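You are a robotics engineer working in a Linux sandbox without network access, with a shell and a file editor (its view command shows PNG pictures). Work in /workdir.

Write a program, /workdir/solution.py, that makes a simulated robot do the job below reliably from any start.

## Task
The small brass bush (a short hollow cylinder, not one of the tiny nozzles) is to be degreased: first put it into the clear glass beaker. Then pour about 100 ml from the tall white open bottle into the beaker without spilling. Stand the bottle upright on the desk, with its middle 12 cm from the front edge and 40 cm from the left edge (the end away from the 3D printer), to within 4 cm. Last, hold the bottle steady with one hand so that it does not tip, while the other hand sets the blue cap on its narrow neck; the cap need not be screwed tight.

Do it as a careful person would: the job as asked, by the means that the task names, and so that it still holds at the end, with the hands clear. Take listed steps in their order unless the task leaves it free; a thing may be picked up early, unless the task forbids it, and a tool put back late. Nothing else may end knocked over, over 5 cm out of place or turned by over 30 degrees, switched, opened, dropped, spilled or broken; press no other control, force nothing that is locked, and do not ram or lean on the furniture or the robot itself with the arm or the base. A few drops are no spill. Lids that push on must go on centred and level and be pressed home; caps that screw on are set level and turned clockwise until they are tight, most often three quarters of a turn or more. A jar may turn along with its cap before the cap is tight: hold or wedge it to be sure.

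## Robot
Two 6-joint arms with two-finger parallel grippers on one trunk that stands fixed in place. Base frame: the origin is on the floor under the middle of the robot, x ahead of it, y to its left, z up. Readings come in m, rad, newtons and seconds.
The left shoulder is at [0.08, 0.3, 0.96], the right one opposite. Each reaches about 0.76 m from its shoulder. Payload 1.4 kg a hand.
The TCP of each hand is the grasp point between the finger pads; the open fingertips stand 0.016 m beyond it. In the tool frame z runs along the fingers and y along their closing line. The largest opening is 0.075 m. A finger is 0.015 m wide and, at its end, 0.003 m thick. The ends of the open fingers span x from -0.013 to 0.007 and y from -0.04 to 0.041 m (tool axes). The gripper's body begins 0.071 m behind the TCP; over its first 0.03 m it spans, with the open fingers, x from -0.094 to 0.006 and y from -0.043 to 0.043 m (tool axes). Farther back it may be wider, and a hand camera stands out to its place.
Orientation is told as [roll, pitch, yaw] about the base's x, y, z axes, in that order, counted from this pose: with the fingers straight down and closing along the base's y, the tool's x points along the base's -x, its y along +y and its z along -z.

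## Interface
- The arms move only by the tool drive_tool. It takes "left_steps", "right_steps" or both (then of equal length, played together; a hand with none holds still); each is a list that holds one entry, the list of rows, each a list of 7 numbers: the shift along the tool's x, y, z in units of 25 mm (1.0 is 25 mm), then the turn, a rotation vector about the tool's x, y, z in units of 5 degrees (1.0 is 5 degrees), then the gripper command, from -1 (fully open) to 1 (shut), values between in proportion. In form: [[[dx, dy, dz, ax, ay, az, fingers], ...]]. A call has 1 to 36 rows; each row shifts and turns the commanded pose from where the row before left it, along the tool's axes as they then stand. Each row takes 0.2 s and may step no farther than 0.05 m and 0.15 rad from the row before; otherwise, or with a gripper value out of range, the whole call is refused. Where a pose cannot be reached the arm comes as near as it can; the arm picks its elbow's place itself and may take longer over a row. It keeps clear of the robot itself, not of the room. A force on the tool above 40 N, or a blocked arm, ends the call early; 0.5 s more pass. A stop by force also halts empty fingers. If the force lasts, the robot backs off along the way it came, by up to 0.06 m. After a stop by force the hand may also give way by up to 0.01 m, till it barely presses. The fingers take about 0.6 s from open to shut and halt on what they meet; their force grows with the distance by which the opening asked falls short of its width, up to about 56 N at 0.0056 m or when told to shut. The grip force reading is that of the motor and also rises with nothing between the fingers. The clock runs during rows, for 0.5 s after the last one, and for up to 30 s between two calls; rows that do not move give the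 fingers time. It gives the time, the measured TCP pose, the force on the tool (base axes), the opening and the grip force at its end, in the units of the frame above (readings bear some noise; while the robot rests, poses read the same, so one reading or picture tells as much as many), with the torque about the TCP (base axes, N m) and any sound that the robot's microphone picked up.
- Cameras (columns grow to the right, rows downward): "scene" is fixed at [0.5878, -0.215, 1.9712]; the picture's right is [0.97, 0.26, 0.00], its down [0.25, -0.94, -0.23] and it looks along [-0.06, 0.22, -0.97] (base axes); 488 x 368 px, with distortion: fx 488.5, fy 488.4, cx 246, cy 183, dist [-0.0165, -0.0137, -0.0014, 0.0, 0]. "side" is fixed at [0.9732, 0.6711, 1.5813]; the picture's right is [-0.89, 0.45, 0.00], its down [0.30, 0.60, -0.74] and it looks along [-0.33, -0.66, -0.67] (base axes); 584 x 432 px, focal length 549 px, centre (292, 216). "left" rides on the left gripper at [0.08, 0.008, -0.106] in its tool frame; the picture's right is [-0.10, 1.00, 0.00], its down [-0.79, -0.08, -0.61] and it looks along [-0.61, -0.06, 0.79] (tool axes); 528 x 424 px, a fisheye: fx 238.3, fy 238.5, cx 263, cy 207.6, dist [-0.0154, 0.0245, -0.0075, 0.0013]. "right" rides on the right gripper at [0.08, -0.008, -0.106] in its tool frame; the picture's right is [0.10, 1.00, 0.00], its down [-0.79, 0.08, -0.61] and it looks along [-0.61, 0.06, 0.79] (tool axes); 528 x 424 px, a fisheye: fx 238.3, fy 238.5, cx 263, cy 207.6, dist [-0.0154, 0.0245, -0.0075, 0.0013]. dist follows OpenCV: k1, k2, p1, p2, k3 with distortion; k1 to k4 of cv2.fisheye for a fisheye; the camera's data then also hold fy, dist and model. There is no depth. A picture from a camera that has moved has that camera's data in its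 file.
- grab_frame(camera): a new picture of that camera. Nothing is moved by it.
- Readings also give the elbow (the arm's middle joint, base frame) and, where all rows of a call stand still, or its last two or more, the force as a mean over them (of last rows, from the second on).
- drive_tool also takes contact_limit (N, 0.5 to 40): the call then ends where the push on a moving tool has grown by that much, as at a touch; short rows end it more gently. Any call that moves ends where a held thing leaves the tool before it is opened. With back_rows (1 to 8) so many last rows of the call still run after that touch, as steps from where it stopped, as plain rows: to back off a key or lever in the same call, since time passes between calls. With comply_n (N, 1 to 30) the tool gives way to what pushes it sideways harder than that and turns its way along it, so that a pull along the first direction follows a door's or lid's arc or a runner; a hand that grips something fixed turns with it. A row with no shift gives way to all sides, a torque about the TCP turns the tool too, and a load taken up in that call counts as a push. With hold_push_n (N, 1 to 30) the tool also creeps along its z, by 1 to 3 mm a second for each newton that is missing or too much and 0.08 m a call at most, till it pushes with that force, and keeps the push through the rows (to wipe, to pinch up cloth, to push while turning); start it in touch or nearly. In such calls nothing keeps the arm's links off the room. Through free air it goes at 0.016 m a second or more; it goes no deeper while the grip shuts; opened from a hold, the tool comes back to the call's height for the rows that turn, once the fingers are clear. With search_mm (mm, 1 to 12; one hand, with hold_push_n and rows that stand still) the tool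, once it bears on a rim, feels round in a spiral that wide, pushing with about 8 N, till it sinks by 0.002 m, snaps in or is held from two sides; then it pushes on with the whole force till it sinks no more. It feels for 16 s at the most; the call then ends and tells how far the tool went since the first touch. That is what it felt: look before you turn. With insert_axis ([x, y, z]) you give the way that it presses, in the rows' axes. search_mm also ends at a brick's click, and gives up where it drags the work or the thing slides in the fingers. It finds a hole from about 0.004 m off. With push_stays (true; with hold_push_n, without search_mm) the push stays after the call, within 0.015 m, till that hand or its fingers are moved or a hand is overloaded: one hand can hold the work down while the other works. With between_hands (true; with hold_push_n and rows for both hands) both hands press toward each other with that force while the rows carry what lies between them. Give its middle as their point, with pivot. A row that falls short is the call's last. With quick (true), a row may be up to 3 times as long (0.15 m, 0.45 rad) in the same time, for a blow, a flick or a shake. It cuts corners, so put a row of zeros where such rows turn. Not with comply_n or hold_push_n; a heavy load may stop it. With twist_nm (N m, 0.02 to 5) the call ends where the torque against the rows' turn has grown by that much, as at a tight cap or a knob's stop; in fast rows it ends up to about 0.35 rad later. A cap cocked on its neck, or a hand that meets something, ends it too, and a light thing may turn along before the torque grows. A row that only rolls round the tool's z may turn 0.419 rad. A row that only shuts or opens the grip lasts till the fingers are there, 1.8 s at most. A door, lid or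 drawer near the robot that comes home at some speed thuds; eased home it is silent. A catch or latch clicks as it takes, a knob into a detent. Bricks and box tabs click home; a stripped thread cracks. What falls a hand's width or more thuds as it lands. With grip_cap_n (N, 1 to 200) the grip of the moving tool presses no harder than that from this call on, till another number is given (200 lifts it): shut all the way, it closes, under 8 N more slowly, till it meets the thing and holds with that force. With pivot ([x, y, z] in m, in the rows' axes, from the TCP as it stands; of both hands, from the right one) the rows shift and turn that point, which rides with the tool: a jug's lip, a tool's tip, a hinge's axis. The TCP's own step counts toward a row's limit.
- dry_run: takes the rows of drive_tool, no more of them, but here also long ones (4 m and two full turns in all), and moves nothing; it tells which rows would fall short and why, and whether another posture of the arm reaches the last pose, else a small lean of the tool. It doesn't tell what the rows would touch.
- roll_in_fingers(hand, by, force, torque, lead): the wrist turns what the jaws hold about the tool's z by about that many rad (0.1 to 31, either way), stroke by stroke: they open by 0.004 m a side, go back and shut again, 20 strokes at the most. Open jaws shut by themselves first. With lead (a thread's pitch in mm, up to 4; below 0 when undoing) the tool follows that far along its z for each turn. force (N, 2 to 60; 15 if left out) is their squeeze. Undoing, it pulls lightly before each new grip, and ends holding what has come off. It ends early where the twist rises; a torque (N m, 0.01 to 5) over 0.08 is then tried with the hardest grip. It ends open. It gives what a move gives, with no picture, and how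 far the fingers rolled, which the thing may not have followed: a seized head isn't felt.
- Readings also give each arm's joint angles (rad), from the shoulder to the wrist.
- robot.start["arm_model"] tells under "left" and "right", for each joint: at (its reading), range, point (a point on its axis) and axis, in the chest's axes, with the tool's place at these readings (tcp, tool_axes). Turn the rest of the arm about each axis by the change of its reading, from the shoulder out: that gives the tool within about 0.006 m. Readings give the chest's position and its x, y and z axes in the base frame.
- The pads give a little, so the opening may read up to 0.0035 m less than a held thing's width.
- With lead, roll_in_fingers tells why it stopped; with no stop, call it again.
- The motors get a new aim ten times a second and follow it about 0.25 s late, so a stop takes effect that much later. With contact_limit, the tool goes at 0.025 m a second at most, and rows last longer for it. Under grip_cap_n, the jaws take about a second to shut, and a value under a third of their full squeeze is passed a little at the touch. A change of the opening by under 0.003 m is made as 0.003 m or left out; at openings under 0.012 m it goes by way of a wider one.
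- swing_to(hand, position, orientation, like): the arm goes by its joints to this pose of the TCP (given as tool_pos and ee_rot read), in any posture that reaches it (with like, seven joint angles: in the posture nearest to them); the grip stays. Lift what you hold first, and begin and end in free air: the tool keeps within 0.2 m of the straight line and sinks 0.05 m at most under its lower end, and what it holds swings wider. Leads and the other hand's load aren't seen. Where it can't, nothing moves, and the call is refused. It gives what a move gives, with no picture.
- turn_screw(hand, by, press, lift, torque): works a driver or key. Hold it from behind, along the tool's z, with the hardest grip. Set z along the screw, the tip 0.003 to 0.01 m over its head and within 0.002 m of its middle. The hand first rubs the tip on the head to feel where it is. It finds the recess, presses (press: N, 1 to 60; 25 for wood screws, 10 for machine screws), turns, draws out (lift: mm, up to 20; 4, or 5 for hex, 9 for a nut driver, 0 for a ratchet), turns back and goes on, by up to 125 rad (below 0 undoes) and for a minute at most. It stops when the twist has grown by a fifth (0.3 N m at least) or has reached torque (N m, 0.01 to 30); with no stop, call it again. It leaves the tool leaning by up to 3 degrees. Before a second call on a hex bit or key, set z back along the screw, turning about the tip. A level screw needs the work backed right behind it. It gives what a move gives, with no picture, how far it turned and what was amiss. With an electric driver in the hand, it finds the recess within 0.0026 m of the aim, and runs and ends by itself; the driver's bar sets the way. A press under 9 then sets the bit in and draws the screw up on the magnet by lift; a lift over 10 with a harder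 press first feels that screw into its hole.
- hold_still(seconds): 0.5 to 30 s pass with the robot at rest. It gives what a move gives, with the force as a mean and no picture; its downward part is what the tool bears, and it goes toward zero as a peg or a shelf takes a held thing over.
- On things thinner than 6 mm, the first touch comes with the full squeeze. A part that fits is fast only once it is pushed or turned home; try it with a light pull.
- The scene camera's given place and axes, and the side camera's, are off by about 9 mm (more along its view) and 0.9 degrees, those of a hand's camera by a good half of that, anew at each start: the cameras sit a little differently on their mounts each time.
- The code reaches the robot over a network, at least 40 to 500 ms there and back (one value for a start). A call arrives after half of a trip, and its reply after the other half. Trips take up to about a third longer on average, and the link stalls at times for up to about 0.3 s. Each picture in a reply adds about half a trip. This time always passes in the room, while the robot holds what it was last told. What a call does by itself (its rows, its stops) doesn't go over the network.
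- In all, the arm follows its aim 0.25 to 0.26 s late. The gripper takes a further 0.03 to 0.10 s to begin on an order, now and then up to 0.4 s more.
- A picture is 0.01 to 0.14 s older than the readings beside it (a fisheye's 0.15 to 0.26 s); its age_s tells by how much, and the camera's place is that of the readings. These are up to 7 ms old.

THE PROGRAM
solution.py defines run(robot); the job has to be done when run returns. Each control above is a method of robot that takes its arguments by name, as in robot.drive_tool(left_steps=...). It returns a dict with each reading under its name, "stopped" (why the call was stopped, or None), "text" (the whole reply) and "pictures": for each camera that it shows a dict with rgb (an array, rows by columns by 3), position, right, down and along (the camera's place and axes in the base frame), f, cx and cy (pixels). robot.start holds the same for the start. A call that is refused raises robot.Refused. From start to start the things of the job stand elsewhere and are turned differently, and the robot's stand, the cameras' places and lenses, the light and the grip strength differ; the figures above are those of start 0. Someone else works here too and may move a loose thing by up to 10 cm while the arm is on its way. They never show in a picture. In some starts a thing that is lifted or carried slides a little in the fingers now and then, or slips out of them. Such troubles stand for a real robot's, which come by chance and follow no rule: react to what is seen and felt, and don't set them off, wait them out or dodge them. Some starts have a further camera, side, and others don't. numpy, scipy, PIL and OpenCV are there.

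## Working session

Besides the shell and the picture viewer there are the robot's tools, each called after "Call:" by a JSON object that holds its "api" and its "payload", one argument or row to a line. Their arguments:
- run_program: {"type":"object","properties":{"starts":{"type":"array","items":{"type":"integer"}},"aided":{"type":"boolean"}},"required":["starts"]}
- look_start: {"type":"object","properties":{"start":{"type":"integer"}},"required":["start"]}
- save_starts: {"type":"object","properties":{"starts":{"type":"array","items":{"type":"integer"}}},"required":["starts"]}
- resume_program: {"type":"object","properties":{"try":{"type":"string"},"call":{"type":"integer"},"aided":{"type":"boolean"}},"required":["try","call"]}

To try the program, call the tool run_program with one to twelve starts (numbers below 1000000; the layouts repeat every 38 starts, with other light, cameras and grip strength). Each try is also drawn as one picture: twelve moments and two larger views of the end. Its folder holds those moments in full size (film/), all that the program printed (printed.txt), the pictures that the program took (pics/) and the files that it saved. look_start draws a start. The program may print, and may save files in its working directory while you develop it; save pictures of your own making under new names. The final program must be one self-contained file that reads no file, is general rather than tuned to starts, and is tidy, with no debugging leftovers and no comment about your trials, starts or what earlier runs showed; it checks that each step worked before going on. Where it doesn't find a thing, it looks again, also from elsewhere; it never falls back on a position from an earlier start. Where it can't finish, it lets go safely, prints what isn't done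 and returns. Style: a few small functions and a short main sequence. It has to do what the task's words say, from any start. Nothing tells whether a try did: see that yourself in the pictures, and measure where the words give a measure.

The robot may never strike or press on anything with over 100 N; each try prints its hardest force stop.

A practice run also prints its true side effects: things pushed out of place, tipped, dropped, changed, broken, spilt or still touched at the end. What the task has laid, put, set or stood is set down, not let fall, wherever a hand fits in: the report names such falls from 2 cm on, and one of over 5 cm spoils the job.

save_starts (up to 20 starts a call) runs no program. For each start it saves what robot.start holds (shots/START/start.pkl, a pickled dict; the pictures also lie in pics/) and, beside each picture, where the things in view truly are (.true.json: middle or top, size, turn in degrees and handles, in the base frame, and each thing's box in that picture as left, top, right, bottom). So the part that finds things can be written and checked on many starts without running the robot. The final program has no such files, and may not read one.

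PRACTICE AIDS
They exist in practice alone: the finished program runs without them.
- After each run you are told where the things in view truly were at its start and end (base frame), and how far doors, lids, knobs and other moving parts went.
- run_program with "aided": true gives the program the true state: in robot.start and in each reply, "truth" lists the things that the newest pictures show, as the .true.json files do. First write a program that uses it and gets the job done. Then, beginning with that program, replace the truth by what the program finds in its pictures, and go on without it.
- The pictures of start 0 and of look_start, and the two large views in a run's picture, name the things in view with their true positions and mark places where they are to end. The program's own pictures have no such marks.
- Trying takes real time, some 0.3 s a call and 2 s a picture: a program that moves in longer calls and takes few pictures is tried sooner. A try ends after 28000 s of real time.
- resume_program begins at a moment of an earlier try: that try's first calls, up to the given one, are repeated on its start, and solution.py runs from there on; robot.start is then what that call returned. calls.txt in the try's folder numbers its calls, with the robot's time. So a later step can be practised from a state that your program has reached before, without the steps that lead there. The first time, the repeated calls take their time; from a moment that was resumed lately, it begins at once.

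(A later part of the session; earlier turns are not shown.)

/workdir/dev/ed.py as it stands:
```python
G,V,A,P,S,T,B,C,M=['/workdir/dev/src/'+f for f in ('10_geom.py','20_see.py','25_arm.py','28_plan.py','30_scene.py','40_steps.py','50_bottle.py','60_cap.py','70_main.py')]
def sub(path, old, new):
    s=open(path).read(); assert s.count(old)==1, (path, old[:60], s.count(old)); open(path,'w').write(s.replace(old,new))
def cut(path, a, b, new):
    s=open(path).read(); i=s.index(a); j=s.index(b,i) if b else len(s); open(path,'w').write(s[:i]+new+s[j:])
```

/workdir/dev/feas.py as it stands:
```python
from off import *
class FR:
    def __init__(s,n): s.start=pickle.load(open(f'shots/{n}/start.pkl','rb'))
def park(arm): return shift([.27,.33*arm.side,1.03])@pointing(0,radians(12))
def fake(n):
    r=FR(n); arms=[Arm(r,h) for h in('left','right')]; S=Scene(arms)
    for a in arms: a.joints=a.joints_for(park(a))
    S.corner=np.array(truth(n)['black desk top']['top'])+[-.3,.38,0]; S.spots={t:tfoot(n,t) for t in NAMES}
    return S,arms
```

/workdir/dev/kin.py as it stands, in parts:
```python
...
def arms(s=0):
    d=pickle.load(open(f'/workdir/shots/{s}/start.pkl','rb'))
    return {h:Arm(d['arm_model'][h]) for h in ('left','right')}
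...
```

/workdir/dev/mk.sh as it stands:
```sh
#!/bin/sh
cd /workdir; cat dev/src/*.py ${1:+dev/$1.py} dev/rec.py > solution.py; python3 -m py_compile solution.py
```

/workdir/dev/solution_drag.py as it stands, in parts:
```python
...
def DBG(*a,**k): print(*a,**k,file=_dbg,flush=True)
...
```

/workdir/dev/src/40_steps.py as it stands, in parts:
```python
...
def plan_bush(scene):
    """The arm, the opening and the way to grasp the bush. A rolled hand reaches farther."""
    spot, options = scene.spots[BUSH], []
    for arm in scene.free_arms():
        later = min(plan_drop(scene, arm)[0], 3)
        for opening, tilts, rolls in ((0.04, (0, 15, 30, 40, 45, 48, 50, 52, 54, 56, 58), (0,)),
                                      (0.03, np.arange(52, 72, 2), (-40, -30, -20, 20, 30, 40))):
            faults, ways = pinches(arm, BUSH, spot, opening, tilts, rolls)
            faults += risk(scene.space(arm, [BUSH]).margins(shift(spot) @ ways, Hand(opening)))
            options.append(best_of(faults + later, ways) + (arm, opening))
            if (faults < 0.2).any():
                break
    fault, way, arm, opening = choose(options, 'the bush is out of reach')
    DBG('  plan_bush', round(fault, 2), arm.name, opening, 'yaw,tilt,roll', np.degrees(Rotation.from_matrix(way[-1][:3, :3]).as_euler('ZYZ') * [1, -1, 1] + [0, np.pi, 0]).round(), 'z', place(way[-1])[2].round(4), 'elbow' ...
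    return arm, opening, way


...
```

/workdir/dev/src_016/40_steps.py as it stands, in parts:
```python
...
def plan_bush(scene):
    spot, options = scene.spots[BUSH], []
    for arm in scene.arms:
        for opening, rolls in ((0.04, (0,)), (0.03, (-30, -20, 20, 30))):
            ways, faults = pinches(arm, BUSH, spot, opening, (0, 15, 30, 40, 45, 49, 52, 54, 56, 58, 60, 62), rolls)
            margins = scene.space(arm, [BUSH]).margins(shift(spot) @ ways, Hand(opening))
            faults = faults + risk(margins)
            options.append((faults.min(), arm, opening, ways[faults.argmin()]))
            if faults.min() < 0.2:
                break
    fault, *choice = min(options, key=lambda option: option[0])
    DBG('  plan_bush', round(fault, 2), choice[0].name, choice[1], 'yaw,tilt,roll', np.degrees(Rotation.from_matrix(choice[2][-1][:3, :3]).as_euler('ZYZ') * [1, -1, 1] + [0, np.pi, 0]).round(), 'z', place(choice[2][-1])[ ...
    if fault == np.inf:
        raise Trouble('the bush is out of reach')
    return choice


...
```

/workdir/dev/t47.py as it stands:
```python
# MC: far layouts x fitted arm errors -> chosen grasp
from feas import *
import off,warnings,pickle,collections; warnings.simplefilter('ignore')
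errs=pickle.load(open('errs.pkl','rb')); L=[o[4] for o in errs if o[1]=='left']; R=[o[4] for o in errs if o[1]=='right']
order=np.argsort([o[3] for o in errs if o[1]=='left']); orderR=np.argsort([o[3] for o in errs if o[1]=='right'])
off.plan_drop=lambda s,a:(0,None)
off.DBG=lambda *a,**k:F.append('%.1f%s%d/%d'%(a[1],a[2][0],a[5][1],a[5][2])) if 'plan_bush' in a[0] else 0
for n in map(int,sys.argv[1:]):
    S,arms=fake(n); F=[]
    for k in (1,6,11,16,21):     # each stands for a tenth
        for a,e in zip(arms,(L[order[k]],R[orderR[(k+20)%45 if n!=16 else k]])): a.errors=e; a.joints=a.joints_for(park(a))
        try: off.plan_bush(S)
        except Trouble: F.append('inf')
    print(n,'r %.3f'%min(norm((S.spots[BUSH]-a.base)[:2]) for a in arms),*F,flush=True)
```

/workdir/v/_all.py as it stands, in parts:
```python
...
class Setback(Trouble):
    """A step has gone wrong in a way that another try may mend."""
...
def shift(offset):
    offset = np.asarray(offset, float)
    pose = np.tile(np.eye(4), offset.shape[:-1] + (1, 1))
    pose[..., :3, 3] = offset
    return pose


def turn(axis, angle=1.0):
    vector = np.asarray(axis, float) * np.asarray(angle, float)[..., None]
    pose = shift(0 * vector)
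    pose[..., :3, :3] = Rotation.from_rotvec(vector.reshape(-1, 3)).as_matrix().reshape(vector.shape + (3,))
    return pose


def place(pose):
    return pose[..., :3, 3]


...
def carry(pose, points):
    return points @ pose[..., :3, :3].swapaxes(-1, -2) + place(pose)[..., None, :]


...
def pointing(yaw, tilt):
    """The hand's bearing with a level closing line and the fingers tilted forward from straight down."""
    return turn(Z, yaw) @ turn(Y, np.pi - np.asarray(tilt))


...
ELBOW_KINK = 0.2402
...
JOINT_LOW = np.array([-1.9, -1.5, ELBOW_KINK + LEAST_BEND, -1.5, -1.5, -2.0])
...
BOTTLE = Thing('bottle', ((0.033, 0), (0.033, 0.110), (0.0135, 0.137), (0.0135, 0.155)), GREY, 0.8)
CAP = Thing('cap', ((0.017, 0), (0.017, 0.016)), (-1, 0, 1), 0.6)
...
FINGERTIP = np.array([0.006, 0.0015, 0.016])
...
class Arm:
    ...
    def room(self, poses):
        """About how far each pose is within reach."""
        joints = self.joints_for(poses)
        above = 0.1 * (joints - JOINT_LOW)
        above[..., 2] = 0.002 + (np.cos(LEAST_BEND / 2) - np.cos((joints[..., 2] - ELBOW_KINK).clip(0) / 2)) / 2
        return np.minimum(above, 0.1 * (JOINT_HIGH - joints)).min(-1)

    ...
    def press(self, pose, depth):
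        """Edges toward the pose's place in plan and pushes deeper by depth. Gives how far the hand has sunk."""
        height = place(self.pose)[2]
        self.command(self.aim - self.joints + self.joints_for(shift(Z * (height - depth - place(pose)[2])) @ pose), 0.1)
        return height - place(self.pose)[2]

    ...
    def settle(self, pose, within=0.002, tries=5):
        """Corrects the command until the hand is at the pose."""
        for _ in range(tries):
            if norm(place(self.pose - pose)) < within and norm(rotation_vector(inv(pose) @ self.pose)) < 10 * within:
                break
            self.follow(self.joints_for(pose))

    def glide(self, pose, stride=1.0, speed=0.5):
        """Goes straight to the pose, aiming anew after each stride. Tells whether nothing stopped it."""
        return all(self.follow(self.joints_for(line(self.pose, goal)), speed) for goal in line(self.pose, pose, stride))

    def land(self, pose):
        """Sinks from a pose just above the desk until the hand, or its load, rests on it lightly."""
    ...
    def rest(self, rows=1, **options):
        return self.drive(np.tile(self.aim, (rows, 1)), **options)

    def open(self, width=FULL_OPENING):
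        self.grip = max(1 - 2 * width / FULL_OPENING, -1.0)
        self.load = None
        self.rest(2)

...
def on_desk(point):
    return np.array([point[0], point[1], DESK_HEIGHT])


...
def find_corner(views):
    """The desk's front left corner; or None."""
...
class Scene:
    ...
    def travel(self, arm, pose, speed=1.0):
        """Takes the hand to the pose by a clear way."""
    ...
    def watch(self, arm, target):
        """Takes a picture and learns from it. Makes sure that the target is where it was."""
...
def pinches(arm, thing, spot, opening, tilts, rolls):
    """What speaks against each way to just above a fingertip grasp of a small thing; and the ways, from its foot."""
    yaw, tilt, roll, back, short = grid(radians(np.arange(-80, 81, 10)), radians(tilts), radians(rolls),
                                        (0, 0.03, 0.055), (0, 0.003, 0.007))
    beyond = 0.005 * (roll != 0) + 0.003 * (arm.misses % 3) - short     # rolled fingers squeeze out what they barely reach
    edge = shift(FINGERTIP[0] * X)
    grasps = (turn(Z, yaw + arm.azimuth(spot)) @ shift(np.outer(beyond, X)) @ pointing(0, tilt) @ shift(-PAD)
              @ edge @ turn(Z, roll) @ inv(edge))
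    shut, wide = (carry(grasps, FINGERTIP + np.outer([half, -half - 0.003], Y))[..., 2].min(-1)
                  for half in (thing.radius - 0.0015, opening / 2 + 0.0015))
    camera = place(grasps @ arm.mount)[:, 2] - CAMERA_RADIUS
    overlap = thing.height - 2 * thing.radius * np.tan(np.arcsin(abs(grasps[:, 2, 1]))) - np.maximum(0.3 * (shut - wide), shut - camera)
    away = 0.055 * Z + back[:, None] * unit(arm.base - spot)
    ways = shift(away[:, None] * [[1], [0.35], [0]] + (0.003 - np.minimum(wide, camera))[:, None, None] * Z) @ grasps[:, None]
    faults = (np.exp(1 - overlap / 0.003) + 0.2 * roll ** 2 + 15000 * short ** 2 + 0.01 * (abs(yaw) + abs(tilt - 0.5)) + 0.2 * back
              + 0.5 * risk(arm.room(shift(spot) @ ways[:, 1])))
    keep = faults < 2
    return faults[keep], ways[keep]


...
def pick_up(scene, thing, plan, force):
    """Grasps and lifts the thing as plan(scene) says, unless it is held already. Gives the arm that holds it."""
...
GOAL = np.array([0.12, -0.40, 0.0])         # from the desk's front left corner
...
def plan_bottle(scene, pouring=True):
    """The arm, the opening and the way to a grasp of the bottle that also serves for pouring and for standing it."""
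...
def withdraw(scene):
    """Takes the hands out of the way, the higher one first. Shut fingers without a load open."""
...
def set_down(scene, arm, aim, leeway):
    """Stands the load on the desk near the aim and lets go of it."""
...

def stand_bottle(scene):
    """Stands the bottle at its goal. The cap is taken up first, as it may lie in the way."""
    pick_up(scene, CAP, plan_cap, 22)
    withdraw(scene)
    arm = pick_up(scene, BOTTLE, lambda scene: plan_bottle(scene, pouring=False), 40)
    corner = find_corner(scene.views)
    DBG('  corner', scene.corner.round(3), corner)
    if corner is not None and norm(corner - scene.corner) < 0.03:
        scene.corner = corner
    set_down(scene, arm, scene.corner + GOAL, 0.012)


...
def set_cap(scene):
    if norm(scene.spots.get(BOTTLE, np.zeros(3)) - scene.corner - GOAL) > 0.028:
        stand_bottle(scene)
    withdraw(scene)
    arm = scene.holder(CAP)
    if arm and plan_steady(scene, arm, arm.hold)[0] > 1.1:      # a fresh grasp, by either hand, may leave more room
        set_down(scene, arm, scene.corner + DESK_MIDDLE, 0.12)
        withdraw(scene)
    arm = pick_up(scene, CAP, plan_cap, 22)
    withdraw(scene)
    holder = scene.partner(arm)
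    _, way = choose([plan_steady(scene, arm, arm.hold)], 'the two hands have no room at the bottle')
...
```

```bash
cd /workdir && cat > dev/x23.py <<'E'

# can the landed hand slide out to a straighter elbow?
def experiment(scene):
    global LEAST_BEND
    arm=scene.arms[0]
    for az,roll,tilt in ((-6,30,58),(-12,30,59),(-3,0,52)):
        u=place(turn(Z,radians(az))@shift(X))
        G=turn(Z,radians(az-10*(roll>0)))@pointing(0,radians(tilt))@turn(Z,radians(roll))@shift(-FINGERTIP*[1,0,1])
        low=carry(G,FINGERTIP+np.outer([.0165,-.0195],Y))[:,2].min()
        rs=np.arange(.66,.78,.0005); P=shift(on_desk(arm.base)+np.outer(rs,u)+(.003-low)*Z)@G
        pose=P[arm.room(P)>.003][-1]
        arm.open(.03); scene.travel(arm,shift(.05*Z-.04*u)@pose); arm.glide(pose,.015); arm.settle(pose,.0015,4); arm.land(pose)
        def say(w): d=1e3*place(arm.pose-pose); print(w,'r %.1f z %.1f elb %.0f tilt %.1f |'%(d@u,d[2],np.degrees(arm.joints[2]),np.degrees(np.arccos(-arm.pose[2,2]))),end=' ')
        say('L')
        LEAST_BEND=.12; JOINT_LOW[2]=ELBOW_KINK+.12
        for more in (.003,.005,.006):
            arm.press(shift(more*u)@pose,.001); say('+')
        for _ in range(3): arm.rest(3); say('=')
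        arm.glide(shift(.05*Z-.04*u)@pose); say('up'); print()
        LEAST_BEND=.3; JOINT_LOW[2]=ELBOW_KINK+.3
STEPS=((experiment,'x'),)
E
sh dev/mk.sh x23 && timeout 500 python3 dev/mock.py 8 2>&1 | tail -5 | cut -c1-300
```

```text
L r -0.0 z -2.1 elb 32 tilt 58.0 | + r 4.8 z -2.1 elb 27 tilt 58.7 | + r 4.9 z -2.0 elb 23 tilt 58.0 | + r 5.2 z -2.0 elb 23 tilt 58.0 | = r 5.2 z -2.0 elb 23 tilt 58.0 | = r 5.2 z -2.0 elb 23 tilt 58.0 | = r 5.2 z -2.0 elb 23 tilt 58.0 | up r -40.7 z 47.5 elb 63 tilt 57.7 | 
L r -0.0 z -2.1 elb 33 tilt 59.0 | + r 4.8 z -2.1 elb 28 tilt 59.7 | + r 4.9 z -2.0 elb 24 tilt 59.0 | + r 5.5 z -2.0 elb 23 tilt 59.0 | = r 5.5 z -2.0 elb 23 tilt 59.0 | = r 5.5 z -2.0 elb 23 tilt 59.0 | = r 5.5 z -2.0 elb 23 tilt 59.0 | up r -40.7 z 47.5 elb 63 tilt 58.7 | 
L r -0.1 z -1.8 elb 33 tilt 52.0 | + r 5.2 z -1.8 elb 28 tilt 52.7 | + r 4.9 z -1.7 elb 24 tilt 52.0 | + r 5.6 z -1.7 elb 22 tilt 52.0 | = r 5.6 z -1.7 elb 22 tilt 52.0 | = r 5.6 z -1.7 elb 22 tilt 52.0 | = r 5.6 z -1.7 elb 22 tilt 52.0 | up r -40.8 z 47.6 elb 62 tilt 51.7 | 
The job is done.
mock 8 calls 91 pics 14 cpu 37 | bush in False ml 0 goal off 102 seated False held [None, None]
```

Call:
{"api": "run_program", "payload": {
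  "starts": [122,134],
  "aided": true
}}

```text
start 122: the program ran to its end; ended at 250 s after 116 calls; force stops 5, the hardest at 40 N; side effects: none; picture: runs/027_start122/film.png
truly, at the start (base frame, m): brass bush middle [0.715, -0.087, 0.758], turned -162.0 degrees; lab beaker middle [0.475, -0.045, 0.797], turned 28.0 degrees; alcohol bottle middle [0.479, -0.252, 0.827], turned -172.0 degrees; black desk top top [0.65, -0.13, 0.75], turned -90.0 degrees; alcohol bottle cap middle [0.42, -0.131, 0.758], turned -90.0 degrees; sticky note middle [0.412, -0.334, 0.754], its own corners [[0.371, -0.3, 0.753], [0.377, -0.375, 0.753], [0.452, -0.369, 0.754], [0.446, -0.294, 0.754]], 100% lying open; sticky note pad middle [0.411, -0.335, 0.751], turned -85.0 degrees; rubber grommet middle [0.48, 0.373, 0.753], turned 0.0 degrees; pennant key tag middle [0.508, 0.158, 0.753], turned -137.0 degrees; spray button middle [0.578, -0.44, 0.858], slid to -0.0 (shut 0.0, open 0.004); pencil middle [0.577, -0.374, 0.754], turned -108.0 degrees; spray bottle middle [0.578, -0.44, 0.798], turned -142.0 degrees; printed test tower middle [0.636, -0.388, 0.871], turned -82.0 degrees; nozzle packet middle [0.618, -0.202, 0.757], turned -140.0 degrees; pennant key tag middle [0.6, 0.137, 0.753], turned -142.0 degrees; spray cap middle [0.406, -0.578, 0.764], turned -90.0 degrees
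truly, at the end (base frame, m): brass bush middle [0.715, -0.087, 0.758], turned -162.0 degrees; lab beaker middle [0.475, -0.045, 0.797], turned 28.0 degrees; alcohol bottle middle [0.479, -0.252, 0.827], turned -172.0 degrees; black desk top top [0.65, -0.13, 0.75], turned -90.0 degrees; alcohol bottle cap middle [0.42, -0.131, 0.758], turned -90.0 degrees; sticky note middle [0.412, -0.334, 0.754], its own corners [[0.371, -0.3, 0.753], [0.377, -0.375, 0.753], [0.452, -0.369, 0.754], [0.446, -0.294, 0.754]], 100% lying open; sticky note pad middle [0.411, -0.335, 0.751], turned -85.0 degrees; rubber grommet middle [0.48, 0.373, 0.753], turned 0.0 degrees; spray button middle [0.578, -0.44, 0.858], slid to -0.0 (shut 0.0, open 0.004); spray cap middle [0.406, -0.578, 0.764], turned -90.0 degrees; taped box flap middle [0.523, 0.587, 0.878], turned to 238.0 degrees (shut 0.0, open 255.0); pennant key tag middle [0.508, 0.158, 0.753], turned -137.0 degrees; spray bottle middle [0.578, -0.44, 0.798], turned -142.0 degrees; printed test tower middle [0.636, -0.388, 0.871], turned -82.0 degrees; print head lead middle [0.616, -0.559, 1.046]; pencil middle [0.577, -0.374, 0.754], turned -108.0 degrees
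truly, parts that move: spray button slides from 0 (shut) to 4 (open) mm: -0 at the start, -0 to -0 on the way, -0 at the end; gantry end stop slides from 0 (shut) to 2 (open) mm: -0 at the start, -0 to -0 on the way, -0 at the end; head end stop slides from 0 (shut) to 2 (open) mm: -0 at the start, -0 to -0 on the way, -0 at the end; taped box flap turns from 0 (shut) to 255 (open) degrees: 238 at the start, 238 to 238 on the way, 238 at the end; right box flap turns from 0 (shut) to 255 (open) degrees: 246 at the start, 246 to 246 on the way, 246 at the end; wall light switch turns from -12 (shut) to 12 (open) degrees: 12 at the start, 12 to 12 on the way, 12 at the end; back box flap turns from 0 (shut) to 255 (open) degrees: 235 at the start, 235 to 235 on the way, 235 at the end
L r 2.9 z -3.4 elb 33 tilt 59.1 | + r 3.5 z -3.3 elb 28 tilt 58.3 | + r 5.4 z -3.6 elb 23 tilt 58.2 |   [call 61 drive_tool stopped: stopped in row 8 (left hand): the force on the tool passed its limit at 40 N (the readings are from after the stop); the commanded pose is now the measured one]
+ r 2.4 z -10.2 elb 24 tilt 57.2 | = r 5.9 z -2.4 elb 23 tilt 58.3 | = r 5.8 z -2.4 elb 23 tilt 58.3 | = r 5.8 z -2.4 elb 23 tilt 58.3 | up r -36.6 z 58.0 elb 63 tilt 59.3 | 
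L r 1.5 z 3.7 elb 33 tilt 59.6 | + r 2.9 z -3.0 elb 27 tilt 58.8 |   [call 81 drive_tool stopped: stopped in row 21 (left hand): the force on the tool passed its limit at 40 N (the readings are from after the stop); the commanded pose is now the measured one]
+ r -0.1 z -13.9 elb 25 tilt 57.7 |   [call 82 drive_tool stopped: stopped in row 15 (left hand): the force on the tool passed its limit at 40 N (the readings are from after the stop); the commanded pose is now the measured one]
+ r 1.4 z -12.2 elb 24 tilt 58.0 | = r 5.7 z -2.1 elb 23 tilt 59.3 | = r 5.7 z -2.1 elb 23 tilt 59.3 | = r 5.6 z -2.1 elb 24 tilt 59.3 | up r -37.5 z 62.4 elb 64 tilt 60.6 | 
L r 1.4 z 2.4 elb 33 tilt 52.4 | + r 3.3 z 1.0 elb 29 tilt 52.3 |   [call 106 drive_tool stopped: stopped in row 26 (left hand): the force on the tool passed its limit at 40 N (the readings are from after the stop); the commanded pose is now the measured one]
+ r -1.5 z -17.5 elb 26 tilt 50.4 |   [call 107 drive_tool stopped: stopped in row 13 (left hand): the force on the tool passed its limit at 40 N (the readings are from after the stop); the commanded pose is now the measured one]
+ r -1.6 z -16.3 elb 26 tilt 50.4 | = r 5.0 z -2.0 elb 25 tilt 52.3 | = r 5.0 z -2.0 elb 25 tilt 52.3 | = r 5.0 z -2.0 elb 25 tilt 52.3 | up r -37.7 z 61.5 elb 63 tilt 53.5 | 
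The job is done.

start 134: the program ran to its end; ended at 239 s after 100 calls; force stops 0; side effects: none; picture: runs/027_start134/film.png
truly, at the start (base frame, m): brass bush middle [0.616, -0.02, 0.758], turned 89.0 degrees; lab beaker middle [0.491, 0.028, 0.797], turned 18.0 degrees; alcohol bottle middle [0.444, -0.118, 0.827], turned 10.0 degrees; black desk top top [0.7, -0.13, 0.75], turned -90.0 degrees; alcohol bottle cap middle [0.526, -0.07, 0.758], turned -90.0 degrees; sticky note middle [0.462, -0.334, 0.754], its own corners [[0.421, -0.3, 0.753], [0.427, -0.375, 0.753], [0.502, -0.369, 0.754], [0.496, -0.294, 0.754]], 100% lying open; sticky note pad middle [0.461, -0.335, 0.751], turned -85.0 degrees; rubber grommet middle [0.53, 0.373, 0.753], turned 0.0 degrees; pennant key tag middle [0.558, 0.158, 0.753], turned -137.0 degrees; spray button middle [0.628, -0.44, 0.858], slid to -0.0 (shut 0.0, open 0.004); pencil middle [0.627, -0.374, 0.754], turned -108.0 degrees; spray bottle middle [0.628, -0.44, 0.798], turned -142.0 degrees; printed test tower middle [0.686, -0.388, 0.871], turned -82.0 degrees; spray cap middle [0.456, -0.578, 0.764], turned -90.0 degrees; nozzle packet middle [0.668, -0.202, 0.757], turned -140.0 degrees; pennant key tag middle [0.65, 0.137, 0.753], turned -142.0 degrees
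truly, at the end (base frame, m): brass bush middle [0.616, -0.02, 0.758], turned 89.0 degrees; lab beaker middle [0.491, 0.028, 0.797], turned 18.0 degrees; alcohol bottle middle [0.444, -0.118, 0.827], turned 10.0 degrees; black desk top top [0.7, -0.13, 0.75], turned -90.0 degrees; alcohol bottle cap middle [0.526, -0.07, 0.758], turned -90.0 degrees; sticky note middle [0.462, -0.334, 0.754], its own corners [[0.421, -0.3, 0.753], [0.427, -0.375, 0.753], [0.502, -0.369, 0.754], [0.496, -0.294, 0.754]], 100% lying open; sticky note pad middle [0.461, -0.335, 0.751], turned -85.0 degrees; rubber grommet middle [0.53, 0.373, 0.753], turned 0.0 degrees; spray cap middle [0.456, -0.578, 0.764], turned -90.0 degrees; spray button middle [0.628, -0.44, 0.858], slid to -0.0 (shut 0.0, open 0.004); taped box flap middle [0.573, 0.587, 0.878], turned to 238.0 degrees (shut 0.0, open 255.0); pennant key tag middle [0.558, 0.158, 0.753], turned -137.0 degrees; spray bottle middle [0.628, -0.44, 0.798], turned -142.0 degrees
truly, parts that move: spray button slides from 0 (shut) to 4 (open) mm: -0 at the start, -0 to -0 on the way, -0 at the end; head end stop slides from 0 (shut) to 2 (open) mm: -0 at the start, -0 to -0 on the way, -0 at the end; gantry end stop slides from 0 (shut) to 2 (open) mm: -0 at the start, -0 to -0 on the way, -0 at the end; taped box flap turns from 0 (shut) to 255 (open) degrees: 238 at the start, 238 to 238 on the way, 238 at the end; right box flap turns from 0 (shut) to 255 (open) degrees: 246 at the start, 246 to 246 on the way, 246 at the end
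L r 1.5 z -0.1 elb 32 tilt 58.5 | + r 4.1 z -0.4 elb 28 tilt 58.3 | + r 5.0 z -0.6 elb 26 tilt 58.3 | + r 6.0 z -0.9 elb 23 tilt 58.2 | = r 6.1 z -0.9 elb 22 tilt 58.2 | = r 6.1 z -0.9 elb 22 tilt 58.2 | = r 6.1 z -0.9 elb 23 tilt 58.2 | up r -41.3 z 44.9 elb 63 tilt 57.5 | 
L r 2.5 z 0.5 elb 32 tilt 59.7 | + r 3.5 z -0.1 elb 27 tilt 59.1 | + r 5.3 z -0.6 elb 22 tilt 58.9 | + r 5.4 z -1.0 elb 23 tilt 59.0 | = r 5.4 z -1.1 elb 23 tilt 59.1 | = r 5.4 z -1.1 elb 23 tilt 59.1 | = r 5.5 z -1.1 elb 23 tilt 59.1 | up r -40.7 z 44.8 elb 63 tilt 58.6 | 
L r 2.8 z 0.4 elb 33 tilt 52.9 | + r 2.8 z 0.1 elb 31 tilt 52.5 | + r 5.6 z -0.0 elb 24 tilt 52.2 | + r 5.0 z -1.2 elb 23 tilt 51.8 | = r 5.4 z -0.4 elb 23 tilt 51.9 | = r 5.4 z -0.4 elb 23 tilt 51.9 | = r 5.4 z -0.4 elb 23 tilt 51.9 | up r -40.9 z 46.9 elb 62 tilt 51.5 | 
The job is done.
```

```bash
cd /workdir && python3 - <<'E'
import sys; sys.path.insert(0,'dev')
from ed import *
sub(T,"(0.03, np.arange(52, 72, 2), (-40, -30, -20, 20, 30, 40))","(0.03, np.arange(52, 63), (-30, -20, 20, 30, 35))")
E
grep -n "arm.side\|roll" dev/src/40_steps.py | cut -c1-170; cd dev; (python3 t47.py 0 13 16 17 25 15 > /tmp/a.txt &  python3 t47.py 30 34 35 37 32 33 > /tmp/b.txt; wait); cat /tmp/a.txt /tmp/b.txt
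```

```text
8:def pinches(arm, thing, spot, opening, tilts, rolls):
10:    yaw, tilt, roll, back, short = grid(radians(np.arange(-80, 81, 10)), radians(tilts), radians(rolls),
12:    beyond = 0.005 * (roll != 0) + 0.003 * (arm.misses % 3) - short     # rolled fingers squeeze out what they barely reach
15:              @ edge @ turn(Z, roll) @ inv(edge))
22:    faults = (np.exp(1 - overlap / 0.003) + 0.2 * roll ** 2 + 15000 * short ** 2 + 0.01 * (abs(yaw) + abs(tilt - 0.5)) + 0.2 * back
72:    """The arm, the opening and the way to grasp the bush. A rolled hand reaches farther."""
76:        for opening, tilts, rolls in ((0.04, (0, 15, 30, 40, 45, 48, 50, 52, 54, 56, 58), (0,)),
78:            faults, ways = pinches(arm, BUSH, spot, opening, tilts, rolls)
84:    DBG('  plan_bush', round(fault, 2), arm.name, opening, 'yaw,tilt,roll', np.degrees(Rotation.from_matrix(way[-1][:3, :3]).as_euler('ZYZ') * [1, -1, 1] + [0, np.pi, 
0 r 0.710 1.2l61/35 0.8l61/35 0.6l59/30 0.4l59/30 0.4l58/30
13 r 0.723 inf 1.8l61/35 1.2l61/35 1.0l60/35 0.8l60/35
16 r 0.710 inf 1.5r57/35 1.4r58/35 1.0r56/0 0.5r56/0
17 r 0.712 1.5l61/35 0.9l61/35 0.6l59/30 0.5l59/30 0.4l59/30
25 r 0.721 inf 1.4l61/35 1.1l61/35 0.9l60/35 0.7l59/30
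15 r 0.701 0.7l59/30 0.4l59/30 0.4l58/30 0.3l56/20 0.2l56/20
30 r 0.719 2.3l61/35 1.2l61/35 1.0l60/35 0.8l59/30 0.7l59/30
34 r 0.712 1.5l61/35 0.9l60/35 0.7l59/30 0.5l59/30 0.4l58/30
35 r 0.693 1.5r58/35 1.1r58/35 1.0l59/30 0.7l59/30 0.7r58/35
37 r 0.703 0.8l60/35 0.5l59/30 0.4l58/30 0.3l56/20 0.2l56/20
32 r 0.701 0.8l59/30 0.5l59/30 0.4l58/30 0.3l54/0 0.2l54/0
33 r 0.700 0.7l59/30 0.4l59/30 0.4l59/30 0.3l54/0 0.2l54/0
```

```bash
cd /workdir && python3 - <<'E'
import sys; sys.path.insert(0,'dev')
from ed import *
sub(T,"(-30, -20, 20, 30, 35)","(-30, -20, 20, 30)")
E
cd dev; (python3 t47.py 0 13 16 17 > /tmp/a.txt &  python3 t47.py 25 30 34 35 > /tmp/b.txt; wait); cat /tmp/a.txt /tmp/b.txt; cat t43.py 2>/dev/null | head -5; ls ../shots | tr '\n' ' '; grep -n "def manh" -A12 off.py | head -30
```

```text
0 r 0.710 1.8l60/30 0.8l59/30 0.6l59/30 0.4l59/30 0.4l58/30
13 r 0.723 inf inf 1.7l60/30 1.1l59/30 0.8l59/30
16 r 0.710 inf 1.7r56/0 1.6r56/0 1.0r56/0 0.5r56/0
17 r 0.712 2.1l60/30 0.9l59/30 0.6l59/30 0.5l59/30 0.4l59/30
25 r 0.721 inf 2.0l60/30 1.3l60/30 0.9l59/30 0.7l59/30
30 r 0.719 inf 1.7l60/30 1.1l59/30 0.8l59/30 0.7l59/30
34 r 0.712 2.1l60/30 1.0l59/30 0.7l59/30 0.5l59/30 0.4l58/30
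35 r 0.693 2.1r57/30 1.6r58/30 1.0l59/30 0.7l59/30 0.7r57/30
from feas import *
import off
exec(open('/tmp/drag.txt').read(),off.__dict__)
def seterr(a,deg):
    e=np.zeros(18); e[3]=radians(deg)
0 1 10 11 12 13 14 15 16 17 18 19 2 20 21 22 23 24 25 26 27 28 29 3 30 31 32 33 34 35 36 37 38 39 4 5 6 7 8 9 32:def manh(v):
33-    n,mid,sig=v.lines; R=v.camera[:3,:3]; n=n@R.T; mid=mid@R.T; best=np.zeros(3)
34-    for step,k in((0.025,6),(0.008,3),(0.002,3)):
35-        G=best+step*np.stack(grid(*[np.arange(-k,k+1)]*3),-1); Rs=turn(G)[:,:3,:3]
36-        e=(np.abs(np.einsum('kij,nj->kni',Rs,n))/np.sqrt(1.05-np.einsum('kij,nj->kni',Rs,mid)**2)).min(2)
37-        sc=(np.exp(-0.5*e**2/(sig**2+(step/2)**2))/sig).sum(1); best=G[sc.argmax()]
38-    return best
```

```bash
cd /workdir && python3 - <<'E'
import sys; sys.path.insert(0,'dev')
from ed import *
sub(T,"(0, 0.03, 0.055), (0, 0.003, 0.007))","(0, 0.03, 0.055), (0, 0.003, 0.005))")
sub(T,"15000 * short ** 2","25000 * short ** 2")
sub(T,"(-30, -20, 20, 30)","(-30, -20, 20, 30, 35 * arm.side)")
sub(T,"0.2 * roll ** 2","2.5 * roll ** 4")
E
cd dev; sed -i "s/'%.1f%s%d\/%d'%(a\[1\],a\[2\]\[0\],a\[5\]\[1\],a\[5\]\[2\])/'%.1f%s%d\/%d'%(a[1],a[2][0],a[5][1],a[5][2])/" t47.py; (python3 t47.py 0 13 16 17 15 > /tmp/a.txt &  python3 t47.py 25 30 34 35 37 > /tmp/b.txt; wait); cat /tmp/a.txt /tmp/b.txt
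```

```text
0 r 0.710 1.5l61/35 1.0l59/30 0.7l59/30 0.6l59/30 0.5l58/30
13 r 0.723 inf 2.2l61/35 1.6l61/35 1.3l61/35 1.0l59/30
16 r 0.710 inf 1.6r57/-35 1.6r57/-35 1.1r56/0 0.5r56/0
17 r 0.712 1.9l61/35 1.1l59/30 0.8l59/30 0.6l59/30 0.5l59/30
15 r 0.701 0.9l59/30 0.5l59/30 0.4l57/20 0.3l56/20 0.2l56/20
25 r 0.721 inf 1.8l61/35 1.3l61/35 1.2l59/30 0.8l59/30
30 r 0.719 2.9l62/35 1.6l61/35 1.3l59/30 1.0l59/30 0.8l58/30
34 r 0.712 1.8l61/35 1.2l60/35 0.8l59/30 0.7l59/30 0.6l58/30
35 r 0.693 2.4r58/30 1.8l61/35 1.2l59/30 0.9l59/30 0.8r57/30
37 r 0.703 1.0l59/30 0.6l59/30 0.5l58/30 0.4l56/20 0.2l56/20
```

```bash
cd /workdir && python3 - <<'E'
import sys; sys.path.insert(0,'dev')
from ed import *
cut(B,"def stand_bottle(scene):",None,'''def at_goal(scene):
    return BOTTLE in scene.spots and norm(scene.spots[BOTTLE] - scene.corner - GOAL) < 0.028


def stand_bottle(scene):
    """Stands the bottle at its goal, unless it is there. The cap is taken up first, as it may lie in the way."""
    if at_goal(scene):
        return
    pick_up(scene, CAP, plan_cap, 22)
    withdraw(scene)
    arm = pick_up(scene, BOTTLE, lambda scene: plan_bottle(scene, pouring=False), 40)
    corner = find_corner(scene.views)
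    DBG('  corner', scene.corner.round(3), corner)
    if corner is not None and norm(corner - scene.corner) < 0.03:
        scene.corner = corner
    set_down(scene, arm, scene.corner + GOAL, 0.012)
    scene.watch(arm, BOTTLE)
    if not at_goal(scene):
        raise Setback('the bottle does not stand at its place')
''')
sub(C,'''    if norm(scene.spots.get(BOTTLE, np.zeros(3)) - scene.corner - GOAL) > 0.028:
        stand_bottle(scene)
''','''    stand_bottle(scene)
''')
E
python3 dev/final.py /tmp/final.py; awk 'length>120{print FNR": "length}' /tmp/final.py | tr '\n' ' '
```

```text
unused: ['run']
 long calibrate 40
 in plan_bush {'fault'}
 long pour 30
 long seat_cap 32
 in cap_shows {'pose'}
 long set_cap 31
1600 lines; longest 136 ; over 120: 34
182: 124 330: 127 333: 126 353: 122 397: 124 547: 124 550: 121 553: 133 562: 124 686: 123 770: 127 771: 129 776: 126 821: 124 895: 127 932: 124 937: 124 1040: 123 1047: 136 1049: 126 1050: 131 1116: 123 1197: 123 1208: 124 1211: 131 1227: 121 1232: 125 1247: 121 1337: 121 1365: 126 1387: 124 1445: 121 1456: 124 1482: 124 
```

```bash
cd /workdir && ls dev/src && wc -l dev/src/* && cat dev/mk.sh && cat dev/final.py
```

```text
10_geom.py
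20_see.py
25_arm.py
28_plan.py
30_scene.py
40_steps.py
50_bottle.py
60_cap.py
70_main.py
  123 dev/src/10_geom.py
  338 dev/src/20_see.py
  174 dev/src/25_arm.py
  155 dev/src/28_plan.py
  248 dev/src/30_scene.py
  135 dev/src/40_steps.py
  274 dev/src/50_bottle.py
  140 dev/src/60_cap.py
   51 dev/src/70_main.py
 1638 total
#!/bin/sh
cd /workdir; cat dev/src/*.py ${1:+dev/$1.py} dev/rec.py > solution.py; python3 -m py_compile solution.py
# builds the final program: dev/src without the DBG lines
import glob,re,ast,sys,builtins
src=''.join(open(f).read() for f in sorted(glob.glob('/workdir/dev/src/*.py')))
src=''.join(l for l in src.splitlines(True) if 'DBG(' not in l)
src=re.sub(r'\n{4,}','\n\n\n',src)
out=sys.argv[1] if len(sys.argv)>1 else '/workdir/solution.py'
open(out,'w').write(src); tree=ast.parse(src)
loads={n.id for n in ast.walk(tree) if isinstance(n,ast.Name) and isinstance(n.ctx,ast.Load)}|{n.attr for n in ast.walk(tree) if isinstance(n,ast.Attribute) and isinstance(n.ctx,ast.Load)}
defs=set()
for n in ast.walk(tree):
    if isinstance(n,(ast.FunctionDef,ast.ClassDef)): defs.add(n.name)
    if isinstance(n,(ast.Import,ast.ImportFrom)): defs|={a.asname or a.name for a in n.names}
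    if isinstance(n,ast.Name) and isinstance(n.ctx,ast.Store): defs.add(n.id)
    if isinstance(n,ast.Attribute) and isinstance(n.ctx,ast.Store): defs.add(n.attr)
print('unused:',sorted(d for d in defs-loads if not d.startswith('_')))
for f in ast.walk(tree):
    if isinstance(f,ast.FunctionDef):
        st={n.id for n in ast.walk(f) if isinstance(n,ast.Name) and isinstance(n.ctx,ast.Store)}|{a.arg for a in f.args.args}
        ld={n.id for n in ast.walk(f) if isinstance(n,ast.Name) and isinstance(n.ctx,ast.Load)}
        if st-ld-{'_','self'}: print(' in',f.name,st-ld-{'_','self'})
        if f.end_lineno-f.lineno>=28: print(' long',f.name,f.end_lineno-f.lineno+1)
L=src.split('\n'); print(len(L),'lines; longest',max(map(len,L)),'; over 120:',sum(len(l)>120 for l in L))
```

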